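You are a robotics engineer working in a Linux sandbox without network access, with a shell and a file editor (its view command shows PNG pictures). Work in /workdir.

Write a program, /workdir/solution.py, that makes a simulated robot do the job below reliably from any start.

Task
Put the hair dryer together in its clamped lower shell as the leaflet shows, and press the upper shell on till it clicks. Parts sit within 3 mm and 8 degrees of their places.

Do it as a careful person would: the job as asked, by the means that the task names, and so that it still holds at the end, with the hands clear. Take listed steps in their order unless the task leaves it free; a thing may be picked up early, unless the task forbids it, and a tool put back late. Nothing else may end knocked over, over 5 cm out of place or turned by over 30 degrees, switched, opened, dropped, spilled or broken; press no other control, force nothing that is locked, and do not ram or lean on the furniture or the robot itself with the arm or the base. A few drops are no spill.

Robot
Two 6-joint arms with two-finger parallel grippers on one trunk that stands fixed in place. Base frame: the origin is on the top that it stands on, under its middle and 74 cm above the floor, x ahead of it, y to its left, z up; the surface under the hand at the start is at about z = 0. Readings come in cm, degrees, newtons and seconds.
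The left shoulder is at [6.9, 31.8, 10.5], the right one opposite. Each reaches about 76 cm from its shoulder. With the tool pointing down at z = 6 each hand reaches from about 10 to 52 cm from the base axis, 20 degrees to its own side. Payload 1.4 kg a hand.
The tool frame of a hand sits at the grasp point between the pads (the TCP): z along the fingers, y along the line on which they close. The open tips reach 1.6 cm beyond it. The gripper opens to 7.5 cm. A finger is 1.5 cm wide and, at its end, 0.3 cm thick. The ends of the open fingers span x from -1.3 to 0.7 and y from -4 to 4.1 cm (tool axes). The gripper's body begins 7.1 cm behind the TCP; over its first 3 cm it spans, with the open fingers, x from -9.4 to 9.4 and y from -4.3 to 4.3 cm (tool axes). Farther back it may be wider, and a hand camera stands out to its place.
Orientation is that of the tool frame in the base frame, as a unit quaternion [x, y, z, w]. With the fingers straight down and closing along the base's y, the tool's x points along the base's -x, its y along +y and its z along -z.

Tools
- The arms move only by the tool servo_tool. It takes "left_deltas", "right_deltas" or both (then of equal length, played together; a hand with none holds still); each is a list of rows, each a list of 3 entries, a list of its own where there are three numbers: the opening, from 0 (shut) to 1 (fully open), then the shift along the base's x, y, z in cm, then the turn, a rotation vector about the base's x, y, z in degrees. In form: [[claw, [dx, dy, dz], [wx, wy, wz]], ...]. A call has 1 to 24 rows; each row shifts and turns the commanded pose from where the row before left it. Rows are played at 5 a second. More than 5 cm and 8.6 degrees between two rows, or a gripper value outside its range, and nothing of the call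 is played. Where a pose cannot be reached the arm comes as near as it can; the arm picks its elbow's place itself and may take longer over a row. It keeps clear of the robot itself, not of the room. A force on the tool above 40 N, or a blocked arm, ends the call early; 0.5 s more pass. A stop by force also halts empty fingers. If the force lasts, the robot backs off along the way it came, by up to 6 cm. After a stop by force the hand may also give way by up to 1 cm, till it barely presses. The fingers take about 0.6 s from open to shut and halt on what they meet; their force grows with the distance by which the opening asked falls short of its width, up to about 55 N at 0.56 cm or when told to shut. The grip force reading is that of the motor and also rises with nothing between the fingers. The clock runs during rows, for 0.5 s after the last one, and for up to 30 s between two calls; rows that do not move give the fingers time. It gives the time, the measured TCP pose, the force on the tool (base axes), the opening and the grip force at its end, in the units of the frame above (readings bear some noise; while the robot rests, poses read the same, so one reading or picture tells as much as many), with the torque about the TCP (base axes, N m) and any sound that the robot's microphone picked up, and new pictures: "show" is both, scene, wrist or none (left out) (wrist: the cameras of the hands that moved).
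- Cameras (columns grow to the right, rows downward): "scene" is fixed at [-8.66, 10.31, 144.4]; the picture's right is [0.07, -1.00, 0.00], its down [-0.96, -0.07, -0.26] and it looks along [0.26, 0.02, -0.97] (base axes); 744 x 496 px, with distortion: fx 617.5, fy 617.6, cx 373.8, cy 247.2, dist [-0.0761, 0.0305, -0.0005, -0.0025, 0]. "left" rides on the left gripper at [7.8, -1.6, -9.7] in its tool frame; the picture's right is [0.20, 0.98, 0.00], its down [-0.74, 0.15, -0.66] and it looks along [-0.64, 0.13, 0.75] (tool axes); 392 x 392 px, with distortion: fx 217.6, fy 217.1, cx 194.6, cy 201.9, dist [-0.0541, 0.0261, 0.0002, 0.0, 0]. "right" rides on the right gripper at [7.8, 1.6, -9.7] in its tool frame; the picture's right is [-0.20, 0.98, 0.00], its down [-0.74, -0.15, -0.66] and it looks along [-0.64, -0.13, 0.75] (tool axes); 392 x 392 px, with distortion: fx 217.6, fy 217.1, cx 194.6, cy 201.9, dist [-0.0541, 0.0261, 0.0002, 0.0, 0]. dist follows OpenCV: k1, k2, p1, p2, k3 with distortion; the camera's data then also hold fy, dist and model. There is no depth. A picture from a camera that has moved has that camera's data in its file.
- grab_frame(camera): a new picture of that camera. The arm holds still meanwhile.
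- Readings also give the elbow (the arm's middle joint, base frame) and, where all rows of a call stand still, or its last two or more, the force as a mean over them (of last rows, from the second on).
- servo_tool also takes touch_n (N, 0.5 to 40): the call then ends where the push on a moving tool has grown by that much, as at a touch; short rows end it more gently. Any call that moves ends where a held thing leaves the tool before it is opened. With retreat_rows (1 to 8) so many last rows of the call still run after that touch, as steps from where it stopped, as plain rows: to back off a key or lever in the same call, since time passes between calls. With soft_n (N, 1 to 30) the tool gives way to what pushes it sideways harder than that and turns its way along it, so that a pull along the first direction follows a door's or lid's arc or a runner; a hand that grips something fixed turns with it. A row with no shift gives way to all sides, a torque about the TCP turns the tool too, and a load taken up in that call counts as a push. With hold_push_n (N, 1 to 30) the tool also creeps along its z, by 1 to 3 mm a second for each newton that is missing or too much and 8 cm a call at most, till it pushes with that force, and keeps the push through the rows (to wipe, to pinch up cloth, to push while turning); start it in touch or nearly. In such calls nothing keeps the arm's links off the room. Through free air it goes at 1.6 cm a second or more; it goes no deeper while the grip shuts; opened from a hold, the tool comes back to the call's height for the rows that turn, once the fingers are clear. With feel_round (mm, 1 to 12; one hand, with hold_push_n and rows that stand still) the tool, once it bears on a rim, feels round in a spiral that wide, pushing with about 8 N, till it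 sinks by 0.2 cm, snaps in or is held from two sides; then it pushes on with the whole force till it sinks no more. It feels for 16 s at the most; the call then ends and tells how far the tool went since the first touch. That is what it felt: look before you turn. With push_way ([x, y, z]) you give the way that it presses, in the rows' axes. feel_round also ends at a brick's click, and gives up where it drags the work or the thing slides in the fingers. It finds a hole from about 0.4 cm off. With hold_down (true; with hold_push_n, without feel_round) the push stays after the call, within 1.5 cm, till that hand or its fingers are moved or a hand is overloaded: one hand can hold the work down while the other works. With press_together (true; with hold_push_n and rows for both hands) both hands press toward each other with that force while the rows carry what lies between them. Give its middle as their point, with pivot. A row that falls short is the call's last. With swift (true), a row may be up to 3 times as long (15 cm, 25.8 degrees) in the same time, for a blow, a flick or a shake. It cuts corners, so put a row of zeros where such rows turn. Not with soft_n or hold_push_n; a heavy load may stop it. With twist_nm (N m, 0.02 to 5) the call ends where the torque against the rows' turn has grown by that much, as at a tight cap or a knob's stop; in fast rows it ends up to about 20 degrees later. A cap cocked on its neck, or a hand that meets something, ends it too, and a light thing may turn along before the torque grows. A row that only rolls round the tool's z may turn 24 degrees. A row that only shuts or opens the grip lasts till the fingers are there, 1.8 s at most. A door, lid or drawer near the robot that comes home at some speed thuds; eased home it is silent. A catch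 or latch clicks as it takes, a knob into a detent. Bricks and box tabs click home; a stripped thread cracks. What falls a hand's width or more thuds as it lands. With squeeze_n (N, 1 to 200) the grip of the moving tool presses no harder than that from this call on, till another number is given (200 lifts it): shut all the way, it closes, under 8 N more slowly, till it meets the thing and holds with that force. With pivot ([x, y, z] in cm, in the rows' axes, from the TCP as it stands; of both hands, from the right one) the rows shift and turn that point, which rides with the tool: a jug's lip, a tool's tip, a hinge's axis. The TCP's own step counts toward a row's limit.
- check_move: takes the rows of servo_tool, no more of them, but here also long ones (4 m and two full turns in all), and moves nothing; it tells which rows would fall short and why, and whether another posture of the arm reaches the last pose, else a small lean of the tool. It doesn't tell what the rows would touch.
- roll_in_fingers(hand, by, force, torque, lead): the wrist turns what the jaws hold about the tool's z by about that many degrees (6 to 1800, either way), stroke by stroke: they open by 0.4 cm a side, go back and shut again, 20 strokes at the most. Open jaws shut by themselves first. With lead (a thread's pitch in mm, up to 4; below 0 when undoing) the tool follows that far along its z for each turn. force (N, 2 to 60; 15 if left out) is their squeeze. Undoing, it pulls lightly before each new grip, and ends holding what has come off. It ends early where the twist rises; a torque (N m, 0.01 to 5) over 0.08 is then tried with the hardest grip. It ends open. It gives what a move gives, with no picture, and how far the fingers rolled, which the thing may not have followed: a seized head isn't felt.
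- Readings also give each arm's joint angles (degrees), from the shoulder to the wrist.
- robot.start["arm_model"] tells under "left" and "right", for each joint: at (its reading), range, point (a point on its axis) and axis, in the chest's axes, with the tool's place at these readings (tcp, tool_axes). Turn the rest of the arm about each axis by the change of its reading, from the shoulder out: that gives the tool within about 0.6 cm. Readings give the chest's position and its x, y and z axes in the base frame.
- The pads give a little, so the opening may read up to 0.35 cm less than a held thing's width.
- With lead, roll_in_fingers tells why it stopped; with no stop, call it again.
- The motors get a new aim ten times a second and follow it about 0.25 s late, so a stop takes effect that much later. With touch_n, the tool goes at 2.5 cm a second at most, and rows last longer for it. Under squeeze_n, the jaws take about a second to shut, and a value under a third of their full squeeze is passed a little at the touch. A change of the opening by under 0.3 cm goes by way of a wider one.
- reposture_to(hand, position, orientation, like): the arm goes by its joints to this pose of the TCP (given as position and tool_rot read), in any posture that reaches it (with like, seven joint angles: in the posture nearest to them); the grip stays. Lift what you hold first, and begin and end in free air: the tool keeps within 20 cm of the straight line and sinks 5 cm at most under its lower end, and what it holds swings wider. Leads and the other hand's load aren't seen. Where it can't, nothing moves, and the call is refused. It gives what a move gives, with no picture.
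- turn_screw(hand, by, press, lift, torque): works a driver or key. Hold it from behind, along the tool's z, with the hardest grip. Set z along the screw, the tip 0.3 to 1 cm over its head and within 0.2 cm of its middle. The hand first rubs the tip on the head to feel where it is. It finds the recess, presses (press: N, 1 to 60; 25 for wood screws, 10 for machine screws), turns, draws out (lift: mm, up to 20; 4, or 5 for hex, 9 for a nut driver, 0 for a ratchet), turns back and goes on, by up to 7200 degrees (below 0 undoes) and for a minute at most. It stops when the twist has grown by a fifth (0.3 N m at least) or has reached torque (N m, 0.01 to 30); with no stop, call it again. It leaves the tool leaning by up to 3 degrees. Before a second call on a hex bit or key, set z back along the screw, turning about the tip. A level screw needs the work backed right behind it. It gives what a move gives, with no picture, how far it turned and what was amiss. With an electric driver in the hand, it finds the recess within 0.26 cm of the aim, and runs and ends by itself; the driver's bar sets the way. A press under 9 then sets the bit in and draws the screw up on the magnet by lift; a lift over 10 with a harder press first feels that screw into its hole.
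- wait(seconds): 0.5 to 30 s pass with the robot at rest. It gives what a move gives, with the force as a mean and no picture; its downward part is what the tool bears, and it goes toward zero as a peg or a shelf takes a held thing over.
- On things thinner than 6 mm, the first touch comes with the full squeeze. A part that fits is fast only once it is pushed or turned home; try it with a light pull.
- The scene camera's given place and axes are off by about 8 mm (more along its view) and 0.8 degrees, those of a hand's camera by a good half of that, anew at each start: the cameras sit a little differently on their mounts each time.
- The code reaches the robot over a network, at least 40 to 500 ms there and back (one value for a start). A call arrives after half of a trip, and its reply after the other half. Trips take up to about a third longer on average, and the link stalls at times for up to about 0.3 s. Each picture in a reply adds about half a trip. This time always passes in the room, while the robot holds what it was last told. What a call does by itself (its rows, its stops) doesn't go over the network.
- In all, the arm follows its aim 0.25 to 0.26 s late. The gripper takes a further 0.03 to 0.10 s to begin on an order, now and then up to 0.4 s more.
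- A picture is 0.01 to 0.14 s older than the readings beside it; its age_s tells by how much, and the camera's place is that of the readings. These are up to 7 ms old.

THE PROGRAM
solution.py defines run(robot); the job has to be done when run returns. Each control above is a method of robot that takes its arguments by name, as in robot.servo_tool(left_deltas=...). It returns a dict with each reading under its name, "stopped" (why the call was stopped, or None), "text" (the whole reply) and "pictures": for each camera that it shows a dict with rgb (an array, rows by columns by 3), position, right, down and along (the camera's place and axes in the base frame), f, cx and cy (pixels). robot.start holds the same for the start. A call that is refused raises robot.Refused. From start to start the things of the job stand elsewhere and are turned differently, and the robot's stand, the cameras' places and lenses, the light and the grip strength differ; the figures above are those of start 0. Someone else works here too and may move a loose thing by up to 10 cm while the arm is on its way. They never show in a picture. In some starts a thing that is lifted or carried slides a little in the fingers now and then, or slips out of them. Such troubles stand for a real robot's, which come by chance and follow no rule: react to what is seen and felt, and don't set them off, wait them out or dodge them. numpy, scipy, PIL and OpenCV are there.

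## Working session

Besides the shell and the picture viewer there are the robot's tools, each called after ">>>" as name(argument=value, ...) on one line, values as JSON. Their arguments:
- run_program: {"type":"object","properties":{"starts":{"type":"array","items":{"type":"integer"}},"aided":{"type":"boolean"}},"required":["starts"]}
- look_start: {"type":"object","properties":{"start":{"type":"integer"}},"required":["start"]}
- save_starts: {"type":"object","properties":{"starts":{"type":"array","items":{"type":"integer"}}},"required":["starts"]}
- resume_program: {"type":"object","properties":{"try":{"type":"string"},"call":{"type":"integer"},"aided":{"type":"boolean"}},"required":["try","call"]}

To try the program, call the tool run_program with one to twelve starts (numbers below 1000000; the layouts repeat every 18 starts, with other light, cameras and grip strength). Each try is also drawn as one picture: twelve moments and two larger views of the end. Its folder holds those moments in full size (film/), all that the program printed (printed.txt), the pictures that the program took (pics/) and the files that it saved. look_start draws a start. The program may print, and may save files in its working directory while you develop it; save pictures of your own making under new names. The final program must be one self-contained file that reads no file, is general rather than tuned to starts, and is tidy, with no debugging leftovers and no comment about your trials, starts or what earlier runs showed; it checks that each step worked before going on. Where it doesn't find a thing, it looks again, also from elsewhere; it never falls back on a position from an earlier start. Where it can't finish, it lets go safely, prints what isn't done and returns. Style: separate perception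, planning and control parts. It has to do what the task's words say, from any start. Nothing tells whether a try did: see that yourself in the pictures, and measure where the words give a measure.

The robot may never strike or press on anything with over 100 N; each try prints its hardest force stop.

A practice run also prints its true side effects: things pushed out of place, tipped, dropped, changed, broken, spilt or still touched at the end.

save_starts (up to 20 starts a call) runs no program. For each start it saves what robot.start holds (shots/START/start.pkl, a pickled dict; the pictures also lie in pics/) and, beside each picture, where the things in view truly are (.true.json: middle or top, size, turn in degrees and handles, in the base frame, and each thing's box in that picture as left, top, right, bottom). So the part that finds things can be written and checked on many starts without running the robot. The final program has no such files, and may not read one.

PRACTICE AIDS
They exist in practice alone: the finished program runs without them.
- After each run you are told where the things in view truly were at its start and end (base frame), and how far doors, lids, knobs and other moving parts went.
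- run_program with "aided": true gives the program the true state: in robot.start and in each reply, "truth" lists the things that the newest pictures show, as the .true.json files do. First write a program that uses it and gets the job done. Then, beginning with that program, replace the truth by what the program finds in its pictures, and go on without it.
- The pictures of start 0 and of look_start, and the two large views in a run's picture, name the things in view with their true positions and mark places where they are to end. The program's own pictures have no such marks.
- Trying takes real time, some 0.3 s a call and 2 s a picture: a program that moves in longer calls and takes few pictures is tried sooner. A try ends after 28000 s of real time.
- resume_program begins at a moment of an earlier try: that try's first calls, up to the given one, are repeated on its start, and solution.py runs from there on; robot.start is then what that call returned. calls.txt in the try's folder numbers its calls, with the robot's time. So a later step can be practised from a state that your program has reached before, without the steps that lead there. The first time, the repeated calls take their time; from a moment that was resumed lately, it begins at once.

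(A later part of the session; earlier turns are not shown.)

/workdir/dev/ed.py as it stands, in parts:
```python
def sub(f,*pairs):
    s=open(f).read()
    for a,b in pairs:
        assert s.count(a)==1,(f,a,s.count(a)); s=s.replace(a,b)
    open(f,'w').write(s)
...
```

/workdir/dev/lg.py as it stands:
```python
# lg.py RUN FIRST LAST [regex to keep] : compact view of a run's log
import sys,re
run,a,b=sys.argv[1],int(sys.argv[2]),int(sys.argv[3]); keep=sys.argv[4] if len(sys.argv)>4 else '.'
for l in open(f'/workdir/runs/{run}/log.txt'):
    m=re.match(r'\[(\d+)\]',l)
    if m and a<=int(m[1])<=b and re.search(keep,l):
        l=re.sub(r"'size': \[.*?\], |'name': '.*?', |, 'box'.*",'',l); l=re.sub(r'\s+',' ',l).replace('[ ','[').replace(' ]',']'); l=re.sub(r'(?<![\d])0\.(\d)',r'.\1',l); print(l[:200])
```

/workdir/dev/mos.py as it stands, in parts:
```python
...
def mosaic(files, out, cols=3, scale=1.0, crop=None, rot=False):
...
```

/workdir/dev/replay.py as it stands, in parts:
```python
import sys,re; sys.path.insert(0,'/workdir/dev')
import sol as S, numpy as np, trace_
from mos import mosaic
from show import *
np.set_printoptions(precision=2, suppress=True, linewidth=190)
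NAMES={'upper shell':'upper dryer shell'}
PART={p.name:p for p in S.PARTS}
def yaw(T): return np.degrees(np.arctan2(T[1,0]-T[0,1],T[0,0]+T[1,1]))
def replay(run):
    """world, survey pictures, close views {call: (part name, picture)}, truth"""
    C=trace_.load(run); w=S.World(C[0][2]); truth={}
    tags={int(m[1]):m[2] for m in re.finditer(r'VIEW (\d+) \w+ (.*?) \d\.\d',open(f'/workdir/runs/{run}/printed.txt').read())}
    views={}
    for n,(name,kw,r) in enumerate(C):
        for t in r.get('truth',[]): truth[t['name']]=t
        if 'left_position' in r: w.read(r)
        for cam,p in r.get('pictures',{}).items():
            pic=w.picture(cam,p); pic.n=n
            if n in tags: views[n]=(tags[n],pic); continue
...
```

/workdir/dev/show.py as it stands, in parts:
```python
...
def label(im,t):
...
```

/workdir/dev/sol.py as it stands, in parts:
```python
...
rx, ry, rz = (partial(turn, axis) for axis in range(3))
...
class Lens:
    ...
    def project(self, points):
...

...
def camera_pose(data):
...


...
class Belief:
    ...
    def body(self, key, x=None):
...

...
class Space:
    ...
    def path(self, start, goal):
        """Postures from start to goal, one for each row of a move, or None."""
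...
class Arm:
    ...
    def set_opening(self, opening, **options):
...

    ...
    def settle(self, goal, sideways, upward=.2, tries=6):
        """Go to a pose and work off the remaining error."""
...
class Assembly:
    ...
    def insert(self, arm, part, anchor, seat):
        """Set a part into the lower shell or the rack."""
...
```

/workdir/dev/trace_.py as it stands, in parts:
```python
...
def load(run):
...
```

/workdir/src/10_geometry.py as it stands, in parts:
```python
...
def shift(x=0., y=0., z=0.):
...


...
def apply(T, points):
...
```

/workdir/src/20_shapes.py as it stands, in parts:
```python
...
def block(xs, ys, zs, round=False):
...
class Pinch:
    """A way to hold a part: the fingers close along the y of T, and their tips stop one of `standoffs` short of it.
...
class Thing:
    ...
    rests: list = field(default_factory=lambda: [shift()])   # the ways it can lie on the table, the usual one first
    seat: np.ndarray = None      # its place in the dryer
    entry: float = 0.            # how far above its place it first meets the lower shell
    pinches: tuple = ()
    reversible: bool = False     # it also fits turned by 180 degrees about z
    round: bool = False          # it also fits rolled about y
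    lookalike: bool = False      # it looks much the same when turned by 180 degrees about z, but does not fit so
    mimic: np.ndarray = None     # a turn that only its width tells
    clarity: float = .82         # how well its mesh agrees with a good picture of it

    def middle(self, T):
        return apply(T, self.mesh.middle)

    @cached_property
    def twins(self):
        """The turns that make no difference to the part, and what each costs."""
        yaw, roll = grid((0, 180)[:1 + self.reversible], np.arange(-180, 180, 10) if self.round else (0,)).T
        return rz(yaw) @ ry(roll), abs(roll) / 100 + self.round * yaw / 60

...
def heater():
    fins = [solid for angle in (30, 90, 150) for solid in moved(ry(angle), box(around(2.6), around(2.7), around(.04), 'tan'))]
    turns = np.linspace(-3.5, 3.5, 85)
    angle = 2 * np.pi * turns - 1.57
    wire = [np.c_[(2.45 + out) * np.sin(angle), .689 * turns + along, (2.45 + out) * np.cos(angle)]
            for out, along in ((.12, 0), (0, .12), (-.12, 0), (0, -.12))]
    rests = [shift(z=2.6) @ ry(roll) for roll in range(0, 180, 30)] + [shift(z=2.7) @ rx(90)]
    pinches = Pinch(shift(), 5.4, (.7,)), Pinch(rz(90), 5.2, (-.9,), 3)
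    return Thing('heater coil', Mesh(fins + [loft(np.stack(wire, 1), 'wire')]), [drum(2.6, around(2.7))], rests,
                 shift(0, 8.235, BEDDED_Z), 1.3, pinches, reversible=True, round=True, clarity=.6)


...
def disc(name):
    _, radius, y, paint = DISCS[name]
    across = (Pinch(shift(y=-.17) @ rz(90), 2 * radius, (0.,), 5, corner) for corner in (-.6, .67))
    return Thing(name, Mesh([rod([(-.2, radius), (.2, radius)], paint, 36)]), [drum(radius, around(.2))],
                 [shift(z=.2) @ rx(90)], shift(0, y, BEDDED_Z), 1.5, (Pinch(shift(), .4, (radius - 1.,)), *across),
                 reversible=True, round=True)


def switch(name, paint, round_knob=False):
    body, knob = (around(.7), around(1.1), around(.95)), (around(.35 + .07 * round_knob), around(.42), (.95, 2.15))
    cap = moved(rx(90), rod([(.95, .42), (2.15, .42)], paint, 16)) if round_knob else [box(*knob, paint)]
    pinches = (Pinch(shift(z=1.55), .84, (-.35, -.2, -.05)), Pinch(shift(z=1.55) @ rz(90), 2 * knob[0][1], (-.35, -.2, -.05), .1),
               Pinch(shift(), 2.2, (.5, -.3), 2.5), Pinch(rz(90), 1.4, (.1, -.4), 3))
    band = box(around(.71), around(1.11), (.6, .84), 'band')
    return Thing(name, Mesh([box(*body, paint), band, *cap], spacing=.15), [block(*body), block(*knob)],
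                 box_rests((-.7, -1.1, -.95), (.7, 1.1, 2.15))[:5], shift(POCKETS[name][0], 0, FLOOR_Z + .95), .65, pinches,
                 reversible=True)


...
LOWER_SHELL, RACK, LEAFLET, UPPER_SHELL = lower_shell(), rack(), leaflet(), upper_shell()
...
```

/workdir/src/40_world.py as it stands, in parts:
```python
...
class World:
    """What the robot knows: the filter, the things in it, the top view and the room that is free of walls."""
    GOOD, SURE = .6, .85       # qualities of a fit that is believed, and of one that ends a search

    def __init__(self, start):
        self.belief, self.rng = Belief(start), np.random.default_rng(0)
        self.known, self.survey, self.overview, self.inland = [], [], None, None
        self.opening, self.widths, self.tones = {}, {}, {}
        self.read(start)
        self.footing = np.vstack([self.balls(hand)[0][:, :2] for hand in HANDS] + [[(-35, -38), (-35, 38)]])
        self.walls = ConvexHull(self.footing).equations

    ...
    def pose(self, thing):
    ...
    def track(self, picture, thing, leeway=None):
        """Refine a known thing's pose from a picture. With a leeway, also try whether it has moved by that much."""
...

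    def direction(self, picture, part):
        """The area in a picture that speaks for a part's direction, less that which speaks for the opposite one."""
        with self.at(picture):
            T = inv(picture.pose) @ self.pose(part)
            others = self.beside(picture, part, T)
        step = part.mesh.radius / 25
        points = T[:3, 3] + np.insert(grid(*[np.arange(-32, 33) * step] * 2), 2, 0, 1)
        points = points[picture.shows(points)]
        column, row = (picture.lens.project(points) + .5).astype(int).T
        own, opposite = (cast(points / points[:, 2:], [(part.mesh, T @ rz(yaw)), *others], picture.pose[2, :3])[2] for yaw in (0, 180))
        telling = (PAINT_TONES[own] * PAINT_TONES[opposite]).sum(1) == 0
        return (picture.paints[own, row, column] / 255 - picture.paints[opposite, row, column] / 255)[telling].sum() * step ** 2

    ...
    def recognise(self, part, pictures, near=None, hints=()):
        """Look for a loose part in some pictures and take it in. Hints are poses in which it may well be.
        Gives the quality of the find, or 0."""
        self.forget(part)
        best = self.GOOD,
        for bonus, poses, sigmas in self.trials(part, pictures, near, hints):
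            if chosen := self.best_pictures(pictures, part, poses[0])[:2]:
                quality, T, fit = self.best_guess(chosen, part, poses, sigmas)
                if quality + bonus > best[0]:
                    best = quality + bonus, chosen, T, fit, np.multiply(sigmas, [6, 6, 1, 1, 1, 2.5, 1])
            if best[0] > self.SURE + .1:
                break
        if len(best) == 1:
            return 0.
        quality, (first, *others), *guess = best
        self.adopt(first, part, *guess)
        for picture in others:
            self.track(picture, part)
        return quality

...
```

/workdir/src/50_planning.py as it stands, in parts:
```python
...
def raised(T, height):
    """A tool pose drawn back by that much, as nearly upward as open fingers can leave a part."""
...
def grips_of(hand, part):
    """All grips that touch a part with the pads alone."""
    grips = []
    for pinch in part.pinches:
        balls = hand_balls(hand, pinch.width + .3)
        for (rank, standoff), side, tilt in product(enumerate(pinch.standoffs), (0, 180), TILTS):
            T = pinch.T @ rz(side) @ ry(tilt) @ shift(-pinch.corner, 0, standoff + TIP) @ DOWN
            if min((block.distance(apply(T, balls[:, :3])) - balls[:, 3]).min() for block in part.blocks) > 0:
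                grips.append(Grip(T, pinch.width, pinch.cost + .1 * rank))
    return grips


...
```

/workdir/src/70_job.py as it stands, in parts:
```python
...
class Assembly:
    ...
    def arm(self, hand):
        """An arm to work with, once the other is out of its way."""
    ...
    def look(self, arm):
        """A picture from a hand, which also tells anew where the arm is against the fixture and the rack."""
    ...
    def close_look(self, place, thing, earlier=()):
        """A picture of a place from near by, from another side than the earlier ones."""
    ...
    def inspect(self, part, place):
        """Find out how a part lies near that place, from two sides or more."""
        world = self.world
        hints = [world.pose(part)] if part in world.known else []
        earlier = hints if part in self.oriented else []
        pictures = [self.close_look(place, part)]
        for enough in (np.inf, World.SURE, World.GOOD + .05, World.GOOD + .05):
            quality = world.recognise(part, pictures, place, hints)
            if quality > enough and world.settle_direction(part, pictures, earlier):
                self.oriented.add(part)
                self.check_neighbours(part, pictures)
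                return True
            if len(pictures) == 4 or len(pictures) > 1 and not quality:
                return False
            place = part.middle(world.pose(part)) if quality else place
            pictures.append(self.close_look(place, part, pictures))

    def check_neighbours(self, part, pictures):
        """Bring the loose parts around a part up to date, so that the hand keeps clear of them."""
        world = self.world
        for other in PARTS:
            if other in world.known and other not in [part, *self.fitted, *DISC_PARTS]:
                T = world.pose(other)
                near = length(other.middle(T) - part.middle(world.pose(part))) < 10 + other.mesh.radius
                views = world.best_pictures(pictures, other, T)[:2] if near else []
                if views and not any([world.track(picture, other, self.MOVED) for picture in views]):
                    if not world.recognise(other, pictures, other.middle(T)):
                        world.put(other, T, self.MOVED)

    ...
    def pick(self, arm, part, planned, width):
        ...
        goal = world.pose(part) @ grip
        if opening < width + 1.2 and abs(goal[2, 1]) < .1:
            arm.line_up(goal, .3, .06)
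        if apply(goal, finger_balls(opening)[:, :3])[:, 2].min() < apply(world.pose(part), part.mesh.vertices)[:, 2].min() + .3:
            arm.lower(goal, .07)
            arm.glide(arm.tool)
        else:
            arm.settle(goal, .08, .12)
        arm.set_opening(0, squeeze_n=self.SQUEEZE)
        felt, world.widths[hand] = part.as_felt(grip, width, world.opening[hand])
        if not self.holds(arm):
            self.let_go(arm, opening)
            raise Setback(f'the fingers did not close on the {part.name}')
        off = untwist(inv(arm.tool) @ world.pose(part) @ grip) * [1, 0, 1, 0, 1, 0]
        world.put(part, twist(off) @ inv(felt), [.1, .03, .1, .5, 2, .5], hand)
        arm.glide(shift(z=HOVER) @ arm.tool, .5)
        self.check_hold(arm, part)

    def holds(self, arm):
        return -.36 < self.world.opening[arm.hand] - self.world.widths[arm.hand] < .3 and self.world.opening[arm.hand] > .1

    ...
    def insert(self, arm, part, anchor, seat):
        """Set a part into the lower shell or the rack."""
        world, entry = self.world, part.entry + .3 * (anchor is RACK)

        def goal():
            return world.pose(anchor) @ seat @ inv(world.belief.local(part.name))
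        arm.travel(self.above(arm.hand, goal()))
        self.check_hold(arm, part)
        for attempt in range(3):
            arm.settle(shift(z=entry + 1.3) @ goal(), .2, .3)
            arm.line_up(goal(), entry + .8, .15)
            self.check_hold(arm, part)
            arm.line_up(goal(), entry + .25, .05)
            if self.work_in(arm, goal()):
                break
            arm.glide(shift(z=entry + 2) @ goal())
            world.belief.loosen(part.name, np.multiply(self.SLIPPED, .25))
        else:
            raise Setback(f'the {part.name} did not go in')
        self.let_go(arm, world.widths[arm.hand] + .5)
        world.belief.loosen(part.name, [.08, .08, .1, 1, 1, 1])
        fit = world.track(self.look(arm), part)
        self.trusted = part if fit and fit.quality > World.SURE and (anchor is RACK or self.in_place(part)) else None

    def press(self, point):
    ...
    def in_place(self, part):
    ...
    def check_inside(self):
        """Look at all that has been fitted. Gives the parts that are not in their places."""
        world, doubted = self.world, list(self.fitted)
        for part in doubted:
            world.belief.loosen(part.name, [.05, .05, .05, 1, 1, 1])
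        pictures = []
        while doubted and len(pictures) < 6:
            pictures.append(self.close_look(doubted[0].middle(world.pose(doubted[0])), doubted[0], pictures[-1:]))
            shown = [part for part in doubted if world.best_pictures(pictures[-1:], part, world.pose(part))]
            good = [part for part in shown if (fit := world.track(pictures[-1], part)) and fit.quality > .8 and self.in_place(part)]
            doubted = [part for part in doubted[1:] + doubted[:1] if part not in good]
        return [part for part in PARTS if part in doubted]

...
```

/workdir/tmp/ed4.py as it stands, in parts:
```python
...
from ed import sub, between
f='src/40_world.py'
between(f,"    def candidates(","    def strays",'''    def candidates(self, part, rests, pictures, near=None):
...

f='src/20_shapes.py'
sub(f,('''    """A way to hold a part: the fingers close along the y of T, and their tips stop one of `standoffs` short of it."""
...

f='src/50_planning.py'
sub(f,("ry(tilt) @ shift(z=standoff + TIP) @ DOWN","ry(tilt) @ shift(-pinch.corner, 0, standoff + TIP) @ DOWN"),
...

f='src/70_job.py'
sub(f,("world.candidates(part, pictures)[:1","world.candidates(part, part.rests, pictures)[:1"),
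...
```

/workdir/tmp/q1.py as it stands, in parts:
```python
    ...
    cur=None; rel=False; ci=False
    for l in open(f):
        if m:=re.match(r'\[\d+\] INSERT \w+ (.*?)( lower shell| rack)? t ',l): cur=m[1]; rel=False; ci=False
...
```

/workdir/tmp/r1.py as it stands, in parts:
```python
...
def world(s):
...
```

```bash
cd /workdir && sed -i "s/    for l in open(f):/    for l in open(f):\n        l=re.sub(r'\\\\s+',' ',l)/" tmp/q1.py && python tmp/q1.py
```

```text
heater coil .64 .66 .71 .73 .76 .79 .80 .80 .80 .81 .81 .83 .84 .86 .87 .87 .88 .88 .90 .92 .93 .93 .93 .97 .97 .99 .99 1.00 1.01
fan motor .83 1.13 1.17 1.19 1.20 1.21 1.22 1.23 1.24 1.24 1.25 1.26 1.27 1.27 1.28 1.29 1.29 1.30 1.30 1.30 1.32 1.34 1.38 1.41
nozzle grille .79 .82 .82 .86 .87 .89 .91 .92 .93 .93 .94 .97 .99 1.01 1.02 1.02 1.02 1.03 1.03 F F F F F F
lint filter 1.03 1.14 1.15 1.15 1.15 1.16 1.16 1.16 1.16 1.16 1.16 1.16 1.17 1.17 1.17 1.17 1.17 1.17 1.18 1.18
intake grille 1.11 1.12 1.12 1.12 1.12 1.12 1.13 1.13 1.13 1.13 1.14 1.14 1.14 1.15 1.15 1.15 1.16
cool-air button .62 .69 .79 .84 .92 .92 .94 .99 1.00 1.00 1.05 1.05 1.10 F*
heat switch .68* .84 .87 .93 .94 .94 .95 .96 .96 .96 1.08 F*
speed switch .67* .87 .88 .91 .97 1.02 1.02 1.02 1.03 1.08
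capacitor .88 .97 .99 .99 1.01 1.02 1.03 1.06 1.08 1.09
cord sleeve .96 1.00 1.03 1.03* 1.04 1.07 1.07 1.09 1.11 F*
upper shell .92 .97 .98 .99 .99 1.00 1.00 1.01 1.04

heater coil .69 .85 .86 .86 .87 .89 .93 .93 .94 1.00 1.02 1.04 1.12
fan motor 1.08 1.15 1.21 1.22 1.24 1.25 1.27 1.29 1.41
nozzle grille .87 .90 .95 .95 .96 .96 .97 1.02 1.05
lint filter .64 .94 .96 1.00 1.02 1.07 1.09 1.10 1.15 F
intake grille 1.10 1.11 1.13 1.13 1.15 1.15 1.15 1.16 1.19
cool-air button .88 .95 .98 1.00 1.02 1.04 1.05 1.05 1.06
heat switch .62* .88 .94 .98 .99 1.01 1.03 1.07 1.10
speed switch .75* .94 1.01 1.01 1.06 1.06 1.07 1.10 1.11
capacitor .82 .93 .96 .98 1.02 1.03 1.04 1.06 1.07 F
cord sleeve 1.01 1.01* 1.02 1.02 1.03 1.04 1.08 1.09 1.15
```

```bash
cd /workdir && python dev/lg.py 017_start29 222 262 "intake|SETB|FIND|SURV" | cut -c1-200 | head -24; rm -f tmp/a.png; python - <<'E'
import sys; sys.path.insert(0,'/workdir/dev')
from state import *
C=trace_.load('017_start29')
print([(n,list(r['pictures'])) for n,(a,b,r) in enumerate(C) if 228<n<275 and r.get('pictures')])
for n in range(228,275):
    for t in C[n][2].get('truth',[]):
        if t['name']=='intake grille': print(n,t); break
    else: continue
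    if n>240: break
E
```

```text
[222] track 222 intake grille q.97 c.92 e.68 n77 d[.01 -.01 -.01 .02 0. .09] at [26.19 54.04 4.1] y0 err [-1.31 .04 0.] y0 (t0) 
[232] track 232 intake grille q1.05 c.94 e.79 n76 d[-.02 .01 .02 -.07 .12 .21] at [26.04 53.81 7.12] y0 err [-1.36 .01 .02] y0 (t1) loc [-.05 .01 -.14 .04 .08 -.22] 
[232] ROUTE intake grille left lean10 w.4 to [34. 20.] .2 (0s) 
[232] INSERT left intake grille lower shell t None 
[233] SETBACK stopped in row 18 (left hand): the held thing left the tool; the commanded pose is now the measured one 
[235] FIND intake grille t 404.2 
[239] recognise intake grille [239] q.71 at [24.49 41.8 .2] y131 err [-11.51 4.3 -3.2] y-50 (t20) 15s 
[241] recognise intake grille [239, 241] q.00 11s 
[244] recognise intake grille [244] q.63 at [56.64 -5.45 .2] y61 err [20.64 -42.95 -3.2] y60 (t20) 1s 
[246] recognise intake grille [246] q.00 1s 
[248] recognise intake grille [246, 248] q.00 2s 
[248] SURVEY t None 
[(232, ['left']), (239, ['right']), (241, ['right']), (244, ['scene']), (246, ['right']), (248, ['right']), (251, ['left']), (254, ['left']), (256, ['left']), (260, ['right']), (262, ['right']), (264, ['right']), (266, ['scene']), (268, ['right']), (270, ['right']), (272, ['right']), (274, ['right'])]
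228 {'name': 'intake grille', 'centre': [27.5, 54.0, 4.1], 'size': [0.4, 7.2, 7.2], 'yaw': -90.0, 'tilt': 0, 'foot_top_z': [0.5, 7.7]}
229 {'name': 'intake grille', 'centre': [27.5, 54.0, 4.1], 'size': [0.4, 7.2, 7.2], 'yaw': -90.0, 'tilt': 0, 'foot_top_z': [0.5, 7.7]}
230 {'name': 'intake grille', 'centre': [27.5, 53.9, 4.1], 'size': [0.4, 7.2, 7.2], 'yaw': -90.0, 'tilt': 0, 'foot_top_z': [0.5, 7.7]}
231 {'name': 'intake grille', 'centre': [27.4, 53.8, 7.1], 'size': [0.4, 7.2, 7.2], 'yaw': -90.0, 'tilt': 1, 'foot_top_z': [3.5, 10.8]}
232 {'name': 'intake grille', 'centre': [27.4, 53.8, 7.1], 'size': [0.4, 7.2, 7.2], 'yaw': -90.0, 'tilt': 1, 'foot_top_z': [3.5, 10.8]}
233 {'name': 'intake grille', 'centre': [36.0, 37.5, 3.4], 'size': [0.4, 7.2, 7.2], 'yaw': -89.0, 'tilt': 20, 'foot_top_z': [-0.7, 7.5]}
234 {'name': 'intake grille', 'centre': [36.0, 37.5, 3.4], 'size': [0.4, 7.2, 7.2], 'yaw': -89.0, 'tilt': 20, 'foot_top_z': [-0.7, 7.5]}
235 {'name': 'intake grille', 'centre': [36.0, 37.5, 3.4], 'size': [0.4, 7.2, 7.2], 'yaw': -89.0, 'tilt': 20, 'foot_top_z': [-0.7, 7.5]}
236 {'name': 'intake grille', 'centre': [36.0, 37.5, 3.4], 'size': [0.4, 7.2, 7.2], 'yaw': -89.0, 'tilt': 20, 'foot_top_z': [-0.7, 7.5]}
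237 {'name': 'intake grille', 'centre': [36.0, 37.5, 3.4], 'size': [0.4, 7.2, 7.2], 'yaw': -89.0, 'tilt': 20, 'foot_top_z': [-0.7, 7.5]}
238 {'name': 'intake grille', 'centre': [36.0, 37.5, 3.4], 'size': [0.4, 7.2, 7.2], 'yaw': -89.0, 'tilt': 20, 'foot_top_z': [-0.7, 7.5]}
239 {'name': 'intake grille', 'centre': [36.0, 37.5, 3.4], 'size': [0.4, 7.2, 7.2], 'yaw': -89.0, 'tilt': 20, 'foot_top_z': [-0.7, 7.5]}
240 {'name': 'intake grille', 'centre': [36.0, 37.5, 3.4], 'size': [0.4, 7.2, 7.2], 'yaw': -89.0, 'tilt': 20, 'foot_top_z': [-0.7, 7.5]}
241 {'name': 'intake grille', 'centre': [36.0, 37.5, 3.4], 'size': [0.4, 7.2, 7.2], 'yaw': -89.0, 'tilt': 20, 'foot_top_z': [-0.7, 7.5]}
```

```bash
cd /workdir && rm -f tmp/a.png; python - <<'E'
import sys; sys.path.insert(0,'/workdir/dev')
from state import *
C=trace_.load('017_start29')
ims=[]
for n in (239,241,251,254,256):
    for cam,d in C[n][2]['pictures'].items(): ims.append(label(cv2.resize(d['rgb'],(520,520),interpolation=cv2.INTER_CUBIC),str(n)))
d=C[244][2]['pictures']['scene']; P=S.apply(S.inv(S.camera_pose(d)),[36,37.5,3.4]); u,v=S.Lens(d).project(P).astype(int)
ims.append(cv2.resize(d['rgb'][max(v-65,0):v+65,u-65:u+65],(520,520),interpolation=cv2.INTER_CUBIC))
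mosaic(ims,'/workdir/tmp/a.png',cols=3)
print(C[233][2]['left_position'],C[233][2]['t'])
E
python dev/lg.py 017_start29 0 232 "SETB" ; python dev/lg.py 017_start19 0 900 "SETB.*left the"; python dev/lg.py 017_start14 0 900 "SETB.*left the"
```

```text
[36.66, 31.58, 17.3] 401.2
[78] SETBACK stopped in row 7 (left hand): the held thing left the tool; the commanded pose is now the measured one 
[87] SETBACK the fan motor is not where it was 
[110] SETBACK stopped in row 10 (left hand): the held thing left the tool; the commanded pose is now the measured one 
```

View /workdir/tmp/a.png

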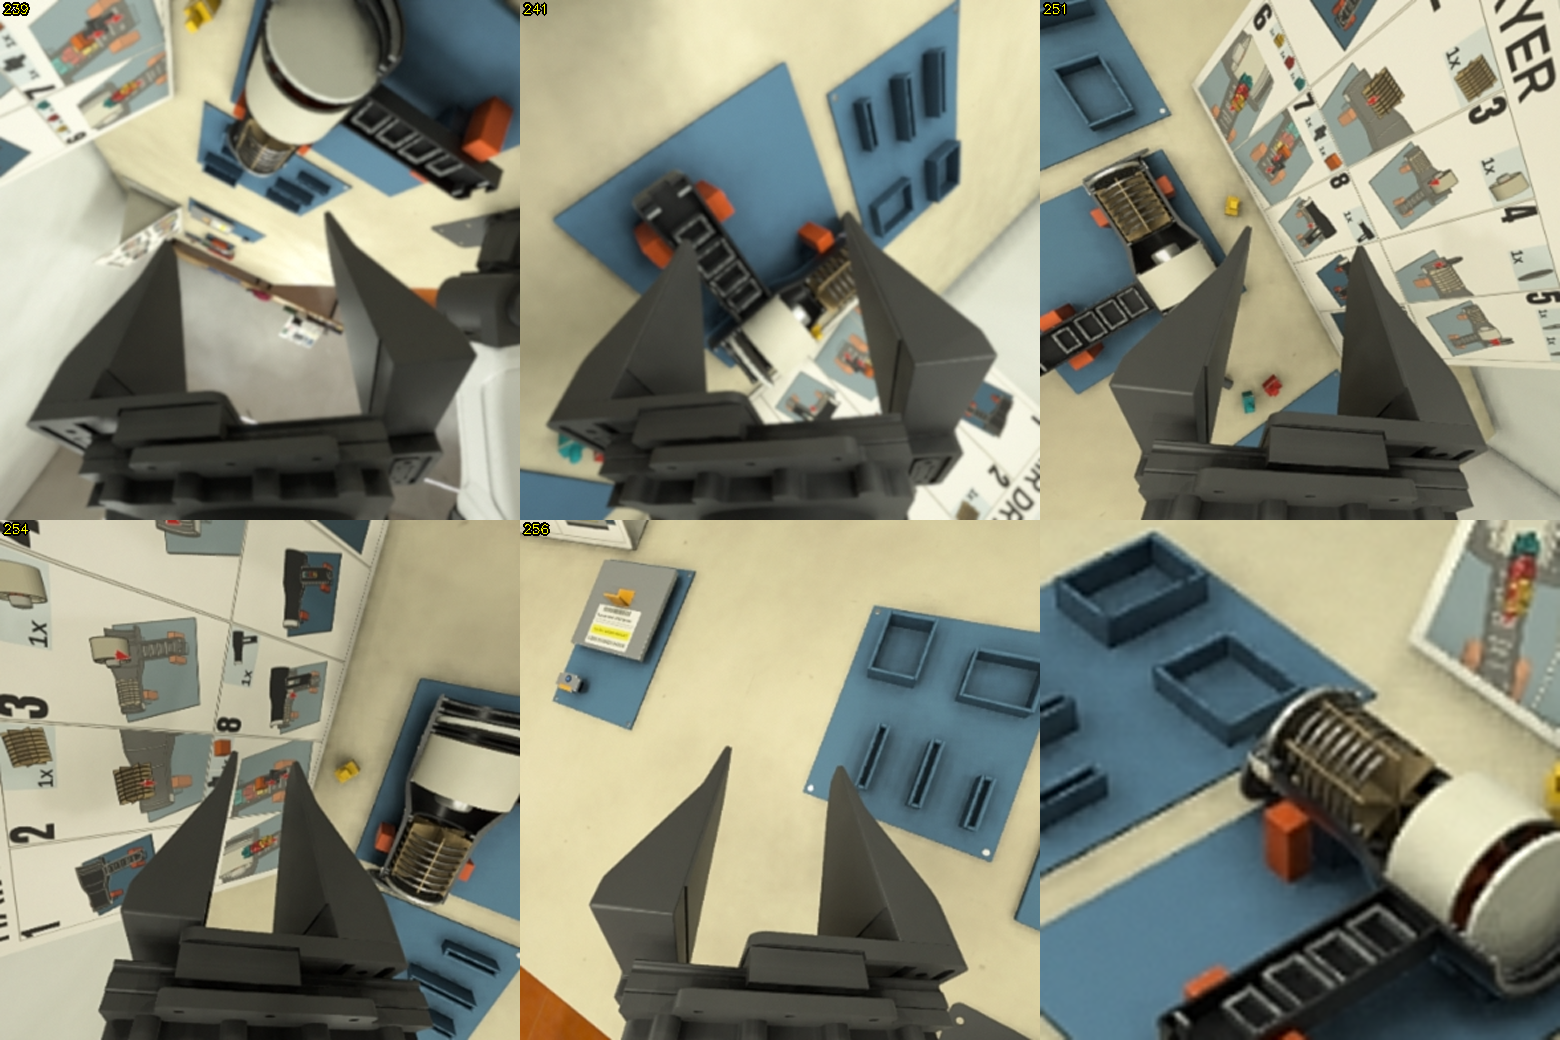

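```bash
cd /workdir && rm -f tmp/a.png; cat dev/ed.py; python - <<'E'
import sys; sys.path.insert(0,'dev')
from ed import sub, between
f='src/20_shapes.py'
sub(f,"""    clarity: float = .82         # how well its mesh agrees with a good picture of it
""","""    clarity: float = .82         # how well its mesh agrees with a good picture of it
    sure: float = .85            # the quality of a fit that leaves no doubt
""")
sub(f,"reversible=True, round=True, clarity=.6)","reversible=True, round=True, clarity=.6, sure=.68)")
sub(f,"""(Pinch(shift(), .4, (radius - 1.,)), *across),
                 reversible=True, round=True)""","""(Pinch(shift(), .4, (radius - 1.,)), *across),
                 reversible=True, round=True, sure=.78)""")
sub(f,"""    pinches = (Pinch(shift(z=1.55), .84, (-.35, -.2, -.05)), Pinch(shift(z=1.55) @ rz(90), 2 * knob[0][1], (-.35, -.2, -.05), .1),
""","""    standoffs = -.1, .05, .2, .35
    pinches = (Pinch(shift(z=1.55), .84, standoffs), Pinch(shift(z=1.55) @ rz(90), 2 * knob[0][1], standoffs, .1),
""")
sub(f,"[block(*body), block(*knob)],","[block(*body[:2], (-.95, 1.25)), block(*knob)],")
sub('src/50_planning.py',"pinch.cost + .1 * rank","pinch.cost + .2 * rank")
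f='src/40_world.py'
sub(f,"""    GOOD, SURE = .6, .85       # qualities of a fit that is believed, and of one that ends a search
""","""    GOOD = .6       # the quality from which a fit is believed
""")
sub(f,"if best[0] > self.SURE + .1:","if best[0] > part.sure + .1:")
sub(f,"""    def direction(self, picture, part):""","""    def bears_out(self, picture, part):
        \"\"\"Tell whether a picture leaves no doubt that a part is where it is believed to be.\"\"\"
        fit = self.track(picture, part)
        return bool(fit and fit.quality > part.sure)

    def direction(self, picture, part):""")
f='src/70_job.py'
sub(f,"(np.inf, World.SURE, World.GOOD + .05, World.GOOD + .05)","(np.inf, part.sure, World.GOOD + .05, World.GOOD + .05)")
sub(f,"""        fit = world.track(self.look(arm), part)
        self.trusted = part if fit and fit.quality > World.SURE and (anchor is RACK or self.in_place(part)) else None
""","""        self.trusted = part if self.confirm(part, self.look(arm)) else None
""")
sub(f,"""    def check_neighbours(self""","""    def confirm(self, part, picture):
        \"\"\"Tell whether a part is where it has been left, looking from other sides if a picture leaves doubt.\"\"\"
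        pictures = [picture]
        while not self.world.bears_out(pictures[-1], part):
            if len(pictures) == 3:
                return False
            pictures.append(self.close_look(part.middle(self.world.pose(part)), part, pictures))
        return True

    def check_neighbours(self""")
sub(f,"""if (fit := world.track(pictures[-1], part)) and fit.quality > .8 and self.in_place(part)]""","""if world.bears_out(pictures[-1], part) and self.in_place(part)]""")
sub(f,"""        arm.set_opening(0, squeeze_n=self.SQUEEZE)
        felt,""","""        self.grasp(arm, width, opening)
        felt,""")
sub(f,"""    def holds(self, arm):""","""    def grasp(self, arm, width, opening):
        \"\"\"Shut the fingers. Where they meet something wider than is due, try a little higher.\"\"\"
        for retry in (True, True, False):
            arm.set_opening(0, squeeze_n=self.SQUEEZE)
            if not retry or self.world.opening[arm.hand] < width + .3:
                return
            arm.set_opening(opening)
            arm.settle(raised(arm.tool, .3), .08, .08)

    def holds(self, arm):""")
E
grep -n "SURE" src/*.py; sed -n 1,30p tmp/r1.py
```

```text
def sub(f,*pairs):
    s=open(f).read()
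    for a,b in pairs:
        assert s.count(a)==1,(f,a,s.count(a)); s=s.replace(a,b)
    open(f,'w').write(s)
def between(f,a,b,new):
    s=open(f).read(); i=s.index(a); j=s.index(b,i) if b else len(s); open(f,'w').write(s[:i]+new+s[j:])
src/40_world.py:98:    GOOD, SURE = .6, .85       # qualities of a fit that is believed, and of one that ends a search
src/40_world.py:423:            if best[0] > self.SURE + .1:
src/70_job.py:98:        for enough in (np.inf, World.SURE, World.GOOD + .05, World.GOOD + .05):
src/70_job.py:248:        self.trusted = part if fit and fit.quality > World.SURE and (anchor is RACK or self.in_place(part)) else None
# router on all layouts, from the truth
import sys,time,pickle; sys.path.insert(0,'dev'); sys.path.insert(0,'tmp')
from replay import *
from fake import truth
def world(s):
    st=pickle.load(open(f'shots/{s}/start.pkl','rb')); d=truth(s); w=S.World(st); w.survey.append(w.picture('scene',st['pictures']['scene']))
    t=d['nozzle grille']; R=S.rz(t['yaw']+90); F=S.shift(*t['centre'][:2])@R@S.shift(9.3,-19.6); w.put(S.LOWER_SHELL,F,[.1]*6)
    w.put(S.RACK,S.shift(*d['lint filter']['centre'][:2])@R,[.1]*6)
    t=d.get('leaflet'); w.put(S.LEAFLET,S.shift(*t['centre'][:2])@S.rz(t['yaw']+90)@S.shift(-9.65) if t else F@S.shift(11,-2),[.1]*6)
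    for p in S.PARTS:
        t=d.get(NAMES.get(p.name,p.name))
        if t: R=S.rz(t['yaw']+90); w.put(p,S.shift(*(t['centre']-p.middle(R)))@R,[.1]*6)
    if s%18==16: w.put(S.PARTS[9],S.shift(15.1,-34.3,1.2)@S.rz(174),[.1]*6)
    w.map_room(); c=np.array([(-35,-48),(73,-48),(73,100),(-35,100)]) if s%18!=9 else np.array([(-50,-40),(105,-40),(105,47),(-50,47)]); w.walls=S.ConvexHull(c).equations
    return w
if __name__=='__main__':
  for s in map(int,sys.argv[1:]):
    w=world(s); out=[]; t0=time.time()
    for p in S.PARTS:
        if p not in w.known: out.append('?'); continue
        r=S.Router(w,p); step=r.next_step(); cost,steps=r.chain()
        out.append(p.name[:4]+':'+('NONE' if step is None else '>'.join(r.moves[m][0][0].upper()+'%.0f'%(180-S.tilt_of(r.places[t]@r.moves[m][1].T))+('' if r.moves[m][1].width==p.pinches[0].width else 'w%.1f'%r.moves[m][1].width) for m,o,t in steps)+'(%.1f)'%cost))
        w.put(p,w.pose(S.LOWER_SHELL)@p.seat,[.1]*6)
    print(s,' '.join(out),'%.0fs'%(time.time()-t0),flush=True)Traceback (most recent call last):
  File "<stdin>", line 4, in <module>
  File "/workdir/dev/ed.py", line 3, in sub
    for a,b in pairs:
        ^^^
ValueError: too many values to unpack (expected 2)
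```

```bash
cd /workdir && cat >> dev/ed.py <<'E'
def rep(f,a,b): sub(f,(a,b))
E
python - <<'E'
import sys; sys.path.insert(0,'dev')
from ed import rep as sub, between
f='src/20_shapes.py'
sub(f,"""    clarity: float = .82         # how well its mesh agrees with a good picture of it
""","""    clarity: float = .82         # how well its mesh agrees with a good picture of it
    sure: float = .85            # the quality of a fit that leaves no doubt
""")
sub(f,"reversible=True, round=True, clarity=.6)","reversible=True, round=True, clarity=.6, sure=.68)")
sub(f,"""(Pinch(shift(), .4, (radius - 1.,)), *across),
                 reversible=True, round=True)""","""(Pinch(shift(), .4, (radius - 1.,)), *across),
                 reversible=True, round=True, sure=.78)""")
sub(f,"""    pinches = (Pinch(shift(z=1.55), .84, (-.35, -.2, -.05)), Pinch(shift(z=1.55) @ rz(90), 2 * knob[0][1], (-.35, -.2, -.05), .1),
""","""    standoffs = -.1, .05, .2, .35
    pinches = (Pinch(shift(z=1.55), .84, standoffs), Pinch(shift(z=1.55) @ rz(90), 2 * knob[0][1], standoffs, .1),
""")
sub(f,"[block(*body), block(*knob)],","[block(*body[:2], (-.95, 1.25)), block(*knob)],")
sub('src/50_planning.py',"pinch.cost + .1 * rank","pinch.cost + .2 * rank")
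f='src/40_world.py'
sub(f,"""    GOOD, SURE = .6, .85       # qualities of a fit that is believed, and of one that ends a search
""","""    GOOD = .6       # the quality from which a fit is believed
""")
sub(f,"if best[0] > self.SURE + .1:","if best[0] > part.sure + .1:")
sub(f,"""    def direction(self, picture, part):""","""    def bears_out(self, picture, part):
        \"\"\"Tell whether a picture leaves no doubt that a part is where it is believed to be.\"\"\"
        fit = self.track(picture, part)
        return bool(fit and fit.quality > part.sure)

    def direction(self, picture, part):""")
f='src/70_job.py'
sub(f,"(np.inf, World.SURE, World.GOOD + .05, World.GOOD + .05)","(np.inf, part.sure, World.GOOD + .05, World.GOOD + .05)")
sub(f,"""        fit = world.track(self.look(arm), part)
        self.trusted = part if fit and fit.quality > World.SURE and (anchor is RACK or self.in_place(part)) else None
""","""        self.trusted = part if self.confirm(part, self.look(arm)) else None
""")
sub(f,"""    def check_neighbours(self""","""    def confirm(self, part, picture):
        \"\"\"Tell whether a part is where it has been left, looking from other sides if a picture leaves doubt.\"\"\"
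        pictures = [picture]
        while not self.world.bears_out(pictures[-1], part):
            if len(pictures) == 3:
                return False
            pictures.append(self.close_look(part.middle(self.world.pose(part)), part, pictures))
        return True

    def check_neighbours(self""")
sub(f,"""if (fit := world.track(pictures[-1], part)) and fit.quality > .8 and self.in_place(part)]""","""if world.bears_out(pictures[-1], part) and self.in_place(part)]""")
sub(f,"""        arm.set_opening(0, squeeze_n=self.SQUEEZE)
        felt,""","""        self.grasp(arm, width, opening)
        felt,""")
sub(f,"""    def holds(self, arm):""","""    def grasp(self, arm, width, opening):
        \"\"\"Shut the fingers. Where they meet something wider than is due, try a little higher.\"\"\"
        for retry in (True, True, False):
            arm.set_opening(0, squeeze_n=self.SQUEEZE)
            if not retry or self.world.opening[arm.hand] < width + .3:
                return
            arm.set_opening(opening)
            arm.settle(raised(arm.tool, .3), .08, .08)

    def holds(self, arm):""")
E
grep -n "SURE" src/*.py; ./build.sh job; (OMP_NUM_THREADS=1 python tmp/r1.py 0 1 2 3 4 5 6 7 8 > tmp/o1.txt & OMP_NUM_THREADS=1 python tmp/r1.py 9 10 11 12 13 14 15 16 17 > tmp/o2.txt; wait); cat tmp/o1.txt tmp/o2.txt
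```

```text
0 heat:L0>L10(2.3) fan :L7(1.6) nozz:L10(0.5) lint:L10(0.3) inta:L10(0.3) cool:R0>L0(2.3) heat:L0(0.1) spee:L0(0.1) capa:L10(0.4) cord:R0>L0(2.2) uppe:R30>L0(3.3) 16s
1 heat:L20>L10(2.7) fan :L10(0.2) nozz:L10(0.5) lint:L10(0.3) inta:L10(0.3) cool:L10(0.1) heat:L0(0.1) spee:L10(0.1) capa:L0(0.1) cord:R0>L0(2.2) uppe:R20>L0(2.8) 11s
2 heat:L0>L0(2.2) fan :L10(0.2) nozz:L0(0.5) lint:L10(0.3) inta:L10(0.3) cool:L0(0.1) heat:L10(0.1) spee:R30(1.5) capa:R10(0.8) cord:L10(0.2) uppe:R0>L0(3.4) 12s
3 heat:L10>L10(3.8) fan :L10(0.2) nozz:L10(0.5) lint:L10(0.5) inta:L10(0.6) cool:L10(0.2) heat:R20(0.9) spee:R30w0.7(1.8) capa:R20(0.7) cord:R30w4.6>R10(6.4) uppe:R20(0.8) 18s
4 heat:L10(1.5) fan :L0>L10(2.3) nozz:L10(0.5) lint:L10(0.3) inta:L10(0.3) cool:L10(1.0) heat:L0(0.1) spee:R30w0.7(2.2) capa:L0(0.2) cord:R0>L0(2.1) uppe:R0>L0(2.5) 16s
5 heat:L10(0.1) fan :L10>L10(3.3) nozz:L10(0.5) lint:L10(0.3) inta:L10(0.3) cool:L0(0.1) heat:R0>L0(2.2) spee:L10(0.1) capa:L0(0.1) cord:R10>L0(2.3) uppe:R0>L0(2.4) 15s
6 heat:L10(0.1) fan :L20w7.2>L10(14.5) nozz:L10(0.5) lint:L10(0.3) inta:L10(0.3) cool:R0>L10(2.2) heat:L0w0.7(0.3) spee:R0>L0(2.2) capa:L0(0.1) cord:R20w4.6>L0(5.6) uppe:R40(2.8) 18s
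7 heat:L0(0.1) fan :L10(0.1) nozz:L0(0.5) lint:L10(0.3) ? cool:L0(0.1) heat:R20w0.7(0.7) spee:L10(0.1) capa:R30(1.4) cord:L0(0.1) uppe:R30(1.4) 14s
8 heat:L30w5.2>L10(8.9) fan :L10(0.5) nozz:L10(0.5) lint:L10(0.3) inta:L10(0.3) cool:L0(0.1) heat:L20(0.5) ? capa:R30w1.1(2.3) cord:L20(0.6) uppe:R0>L0(3.2) 11s
9 heat:L0(0.6) fan :L10(0.7) nozz:L0(0.5) lint:L20(0.7) inta:L20(0.8) cool:R30(1.4) heat:R20(0.6) spee:L47>R20(5.1) capa:L43>R10(4.2) cord:L20w4.6(5.4) uppe:NONE 15s
10 heat:L0>L0(2.2) fan :L10(0.3) nozz:L0(0.5) lint:L10(0.3) inta:L10(0.3) cool:L0(0.1) heat:L0(0.1) spee:L10(0.1) capa:R0>L0(2.4) cord:L20(0.6) uppe:R20>L0(3.7) 13s
11 heat:L0(0.1) fan :L10(0.4) nozz:L0(0.5) lint:L10(0.3) inta:L10(0.3) cool:L0(0.1) heat:L10(0.1) spee:L20(0.5) capa:R0>L0(2.2) cord:L0(0.1) uppe:R10>L0(2.8) 12s
12 heat:L10(0.7) fan :L10(0.2) nozz:L10(0.5) lint:L10(0.3) inta:L10(0.3) cool:L0(0.1) heat:L10(0.1) spee:L10(0.2) capa:L0(0.1) cord:L10(0.2) uppe:R40(2.6) 11s
13 heat:L0(0.2) fan :L10(0.1) nozz:L10(0.5) lint:L10(0.3) inta:L10(0.4) cool:R20(0.6) heat:L0(0.1) spee:R0w0.7>L0(2.5) capa:R0(0.4) cord:R10>L0(2.7) uppe:R20(0.7) 17s
14 heat:L10(0.1) fan :L10(0.8) nozz:L10(0.5) lint:L10(0.3) inta:L10(0.3) cool:L0(0.2) heat:R0>L0(2.2) spee:L20w0.7(0.8) capa:L0(0.1) cord:R0>L0(2.2) uppe:R20>L0(2.7) 15s
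15 heat:L10>L10(2.5) fan :L10(0.8) nozz:L10(0.5) lint:L10(0.3) inta:L10(0.3) cool:L10(0.1) heat:L40(2.2) ? capa:L20w1.1(1.7) cord:L0(0.1) uppe:R10>L0(2.7) 13s
16 heat:L0(0.1) fan :L10(0.1) nozz:L0(0.5) lint:L10(0.3) ? cool:R20(1.1) heat:L0(0.1) ? capa:L0(0.2) cord:R43>L0(5.4) uppe:R30(1.4) 12s
17 heat:L10(0.3) fan :L10(0.1) nozz:L10(0.5) lint:L10(0.3) inta:L10(0.3) ? heat:L0(0.1) spee:L0(0.1) ? cord:L30(1.3) uppe:R30>L0(4.0) 11s
```

>>> run_program(starts=[32,33,43,30], aided=true)

```text
start 32: the program ran to its end; ended at 1339 s after 790 calls; force stops 0; side effects: dry upper is still touched; picture: runs/018_start32/film.png
truly, at the start (base frame, cm): nozzle grille middle [31.5, 39.0, 3.0], turned -90.0 degrees; lint filter middle [32.5, 44.0, 4.1], turned -90.0 degrees; intake grille middle [32.5, 49.0, 4.1], turned -90.0 degrees; heater coil middle [31.4, 33.6, 3.1], turned -63.0 degrees; fan motor middle [46.8, 62.0, 3.6], turned -112.0 degrees; cool-air button middle [36.7, 1.8, 1.6], turned -44.0 degrees; heat switch middle [22.5, -26.0, 1.6], turned -40.0 degrees; speed switch middle [47.5, -1.0, 1.6], turned -2.0 degrees; capacitor middle [38.7, 10.0, 1.1], turned 148.0 degrees; cord sleeve middle [42.2, -36.5, 1.2], turned 63.0 degrees; upper dryer shell middle [52.6, -19.5, 2.2], turned 79.0 degrees; clean sled middle [30.0, 91.0, 1.6], turned -90.0 degrees; taped drive lid middle [42.1, 87.0, 2.5], turned -90.0 degrees
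truly, at the end (base frame, cm): nozzle grille middle [40.5, 31.3, 5.1], turned -90.0 degrees; lint filter middle [40.5, 16.4, 5.1], turned -90.0 degrees; intake grille middle [40.5, 15.0, 5.1], turned -90.0 degrees; heater coil middle [40.5, 27.5, 5.1], turned 90.0 degrees; fan motor middle [40.5, 20.2, 5.1], turned -90.0 degrees; cool-air button middle [34.9, 19.4, 5.5], turned 90.0 degrees; heat switch middle [32.6, 19.4, 5.5], turned -90.0 degrees; speed switch middle [30.3, 19.4, 5.5], turned -90.0 degrees; capacitor middle [27.8, 19.4, 5.0], turned -90.0 degrees; cord sleeve middle [24.3, 19.4, 5.2], turned -90.0 degrees; upper dryer shell middle [32.3, -32.8, 36.0], turned 90.0 degrees; leaflet middle [60.8, 25.6, 13.3], turned -91.0 degrees
upper shell: no grip takes the upper shell to its place
upper shell: no grip takes the upper shell to its place
upper shell: no grip takes the upper shell to its place
upper shell: no grip takes the upper shell to its place
Not done: the upper shell could not be fitted. Parts that are not in their places: upper shell.
calls 790 cpu 136 s robot time 1339.0 MB 224

start 33: the program ran to its end; ended at 862 s after 625 calls; force stops 0; side effects: none; picture: runs/018_start33/film.png
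truly, at the start (base frame, cm): nozzle grille middle [31.5, 39.0, 3.0], turned -90.0 degrees; lint filter middle [32.5, 44.0, 4.1], turned -90.0 degrees; intake grille middle [32.5, 49.0, 4.1], turned -90.0 degrees; heater coil middle [50.0, 18.5, 2.6], turned 64.0 degrees; fan motor middle [25.9, 58.7, 3.6], turned -161.0 degrees; cool-air button middle [17.3, -8.5, 1.6], turned 38.0 degrees; heat switch middle [45.1, -13.8, 1.9], turned -101.0 degrees; capacitor middle [26.3, -16.4, 1.1], turned -69.0 degrees; cord sleeve middle [25.0, 3.4, 1.2], turned -118.0 degrees; upper dryer shell middle [51.2, -29.4, 2.2], turned 94.0 degrees; leaflet middle [62.4, 17.0, 13.3], turned -90.0 degrees
truly, at the end (base frame, cm): nozzle grille middle [40.5, 31.3, 5.1], turned -90.0 degrees; cool-air button middle [34.9, 19.4, 5.5], turned 90.0 degrees; heat switch middle [32.6, 19.4, 5.5], turned -90.0 degrees; speed switch middle [30.3, 19.4, 5.5], turned 90.0 degrees; cord sleeve middle [24.2, 19.4, 5.2], turned -90.0 degrees; upper dryer shell middle [34.1, 23.1, 7.2], turned -90.0 degrees; leaflet middle [62.4, 17.0, 13.3], turned -90.0 degrees
   [602] heard: snap
The hair dryer is assembled and its upper shell has clicked home.
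calls 625 cpu 124 s robot time 861.7 MB 222

start 43: the program ran to its end; ended at 925 s after 619 calls; force stops 0; side effects: none; picture: runs/018_start43/film.png
truly, at the start (base frame, cm): nozzle grille middle [26.5, 34.0, 3.0], turned -90.0 degrees; lint filter middle [27.5, 39.0, 4.1], turned -90.0 degrees; heater coil middle [23.6, 23.6, 3.2], turned 8.0 degrees; fan motor middle [26.1, 55.4, 3.6], turned -74.0 degrees; cool-air button middle [17.2, 1.5, 1.6], turned 151.0 degrees; heat switch middle [26.2, -37.7, 1.6], turned -163.0 degrees; speed switch middle [19.7, -11.7, 1.6], turned 179.0 degrees; capacitor middle [43.3, -34.8, 1.4], turned -82.0 degrees; cord sleeve middle [35.3, 2.0, 1.2], turned -66.0 degrees; upper dryer shell middle [48.7, -19.4, 2.2], turned -95.0 degrees; leaflet middle [56.0, 15.7, 13.3], turned -88.0 degrees
truly, at the end (base frame, cm): intake grille middle [35.5, 10.1, 5.1], turned -90.0 degrees; cool-air button middle [29.9, 14.4, 5.5], turned -90.0 degrees; heat switch middle [27.6, 14.4, 5.5], turned 90.0 degrees; speed switch middle [25.3, 14.4, 5.5], turned -90.0 degrees; cord sleeve middle [19.2, 14.5, 5.2], turned -90.0 degrees; upper dryer shell middle [29.2, 18.1, 7.2], turned -90.0 degrees; leaflet middle [56.0, 15.7, 13.3], turned -88.0 degrees
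   [613] heard: snap
The hair dryer is assembled and its upper shell has clicked home.
calls 619 cpu 159 s robot time 924.7 MB 215

start 30: the program ran to its end; ended at 2031 s after 1446 calls; force stops 0; side effects: dry upper is still touched; picture: runs/018_start30/film.png
truly, at the start (base frame, cm): nozzle grille middle [31.5, 39.0, 3.0], turned -90.0 degrees; lint filter middle [32.5, 44.0, 4.1], turned -90.0 degrees; intake grille middle [32.5, 49.0, 4.1], turned -90.0 degrees; heater coil middle [55.7, 49.1, 2.6], turned -82.0 degrees; fan motor middle [44.0, 50.6, 4.1], turned -90.0 degrees; cool-air button middle [34.1, 7.8, 1.6], turned -17.0 degrees; heat switch middle [40.2, 9.4, 1.6], turned 33.0 degrees; speed switch middle [43.8, 4.7, 1.6], turned -107.0 degrees; capacitor middle [18.2, 12.5, 1.1], turned -29.0 degrees; cord sleeve middle [18.2, -14.8, 1.2], turned 160.0 degrees; upper dryer shell middle [50.2, -17.8, 2.3], turned -3.0 degrees; clean sled middle [30.0, 91.0, 1.6], turned -90.0 degrees; taped drive lid middle [42.1, 87.0, 2.5], turned -90.0 degrees
truly, at the end (base frame, cm): lint filter middle [40.5, 16.3, 5.1], turned -90.0 degrees; intake grille middle [40.5, 15.2, 5.1], turned -90.0 degrees; heater coil middle [40.5, 27.7, 5.1], turned -90.0 degrees; fan motor middle [40.5, 20.1, 5.1], turned -90.0 degrees; cool-air button middle [34.9, 19.4, 5.5], turned 90.0 degrees; heat switch middle [32.6, 19.4, 5.5], turned 90.0 degrees; speed switch middle [30.3, 19.4, 5.5], turned -90.0 degrees; capacitor middle [27.8, 19.4, 5.0], turned 89.0 degrees; cord sleeve middle [24.2, 19.3, 5.2], turned -92.0 degrees; upper dryer shell middle [34.8, -33.5, 32.3], turned 90.0 degrees; leaflet middle [60.8, 20.3, 13.3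], turned -92.0 degrees
capacitor: the capacitor is not where it was
upper shell: the upper shell did not go in
upper shell: the upper shell did not go in
upper shell: the upper shell did not go in
upper shell: the upper shell did not go in
Not done: the upper shell could not be fitted. Parts that are not in their places: upper shell.
calls 1446 cpu 139 s robot time 2031.0 MB 267
```

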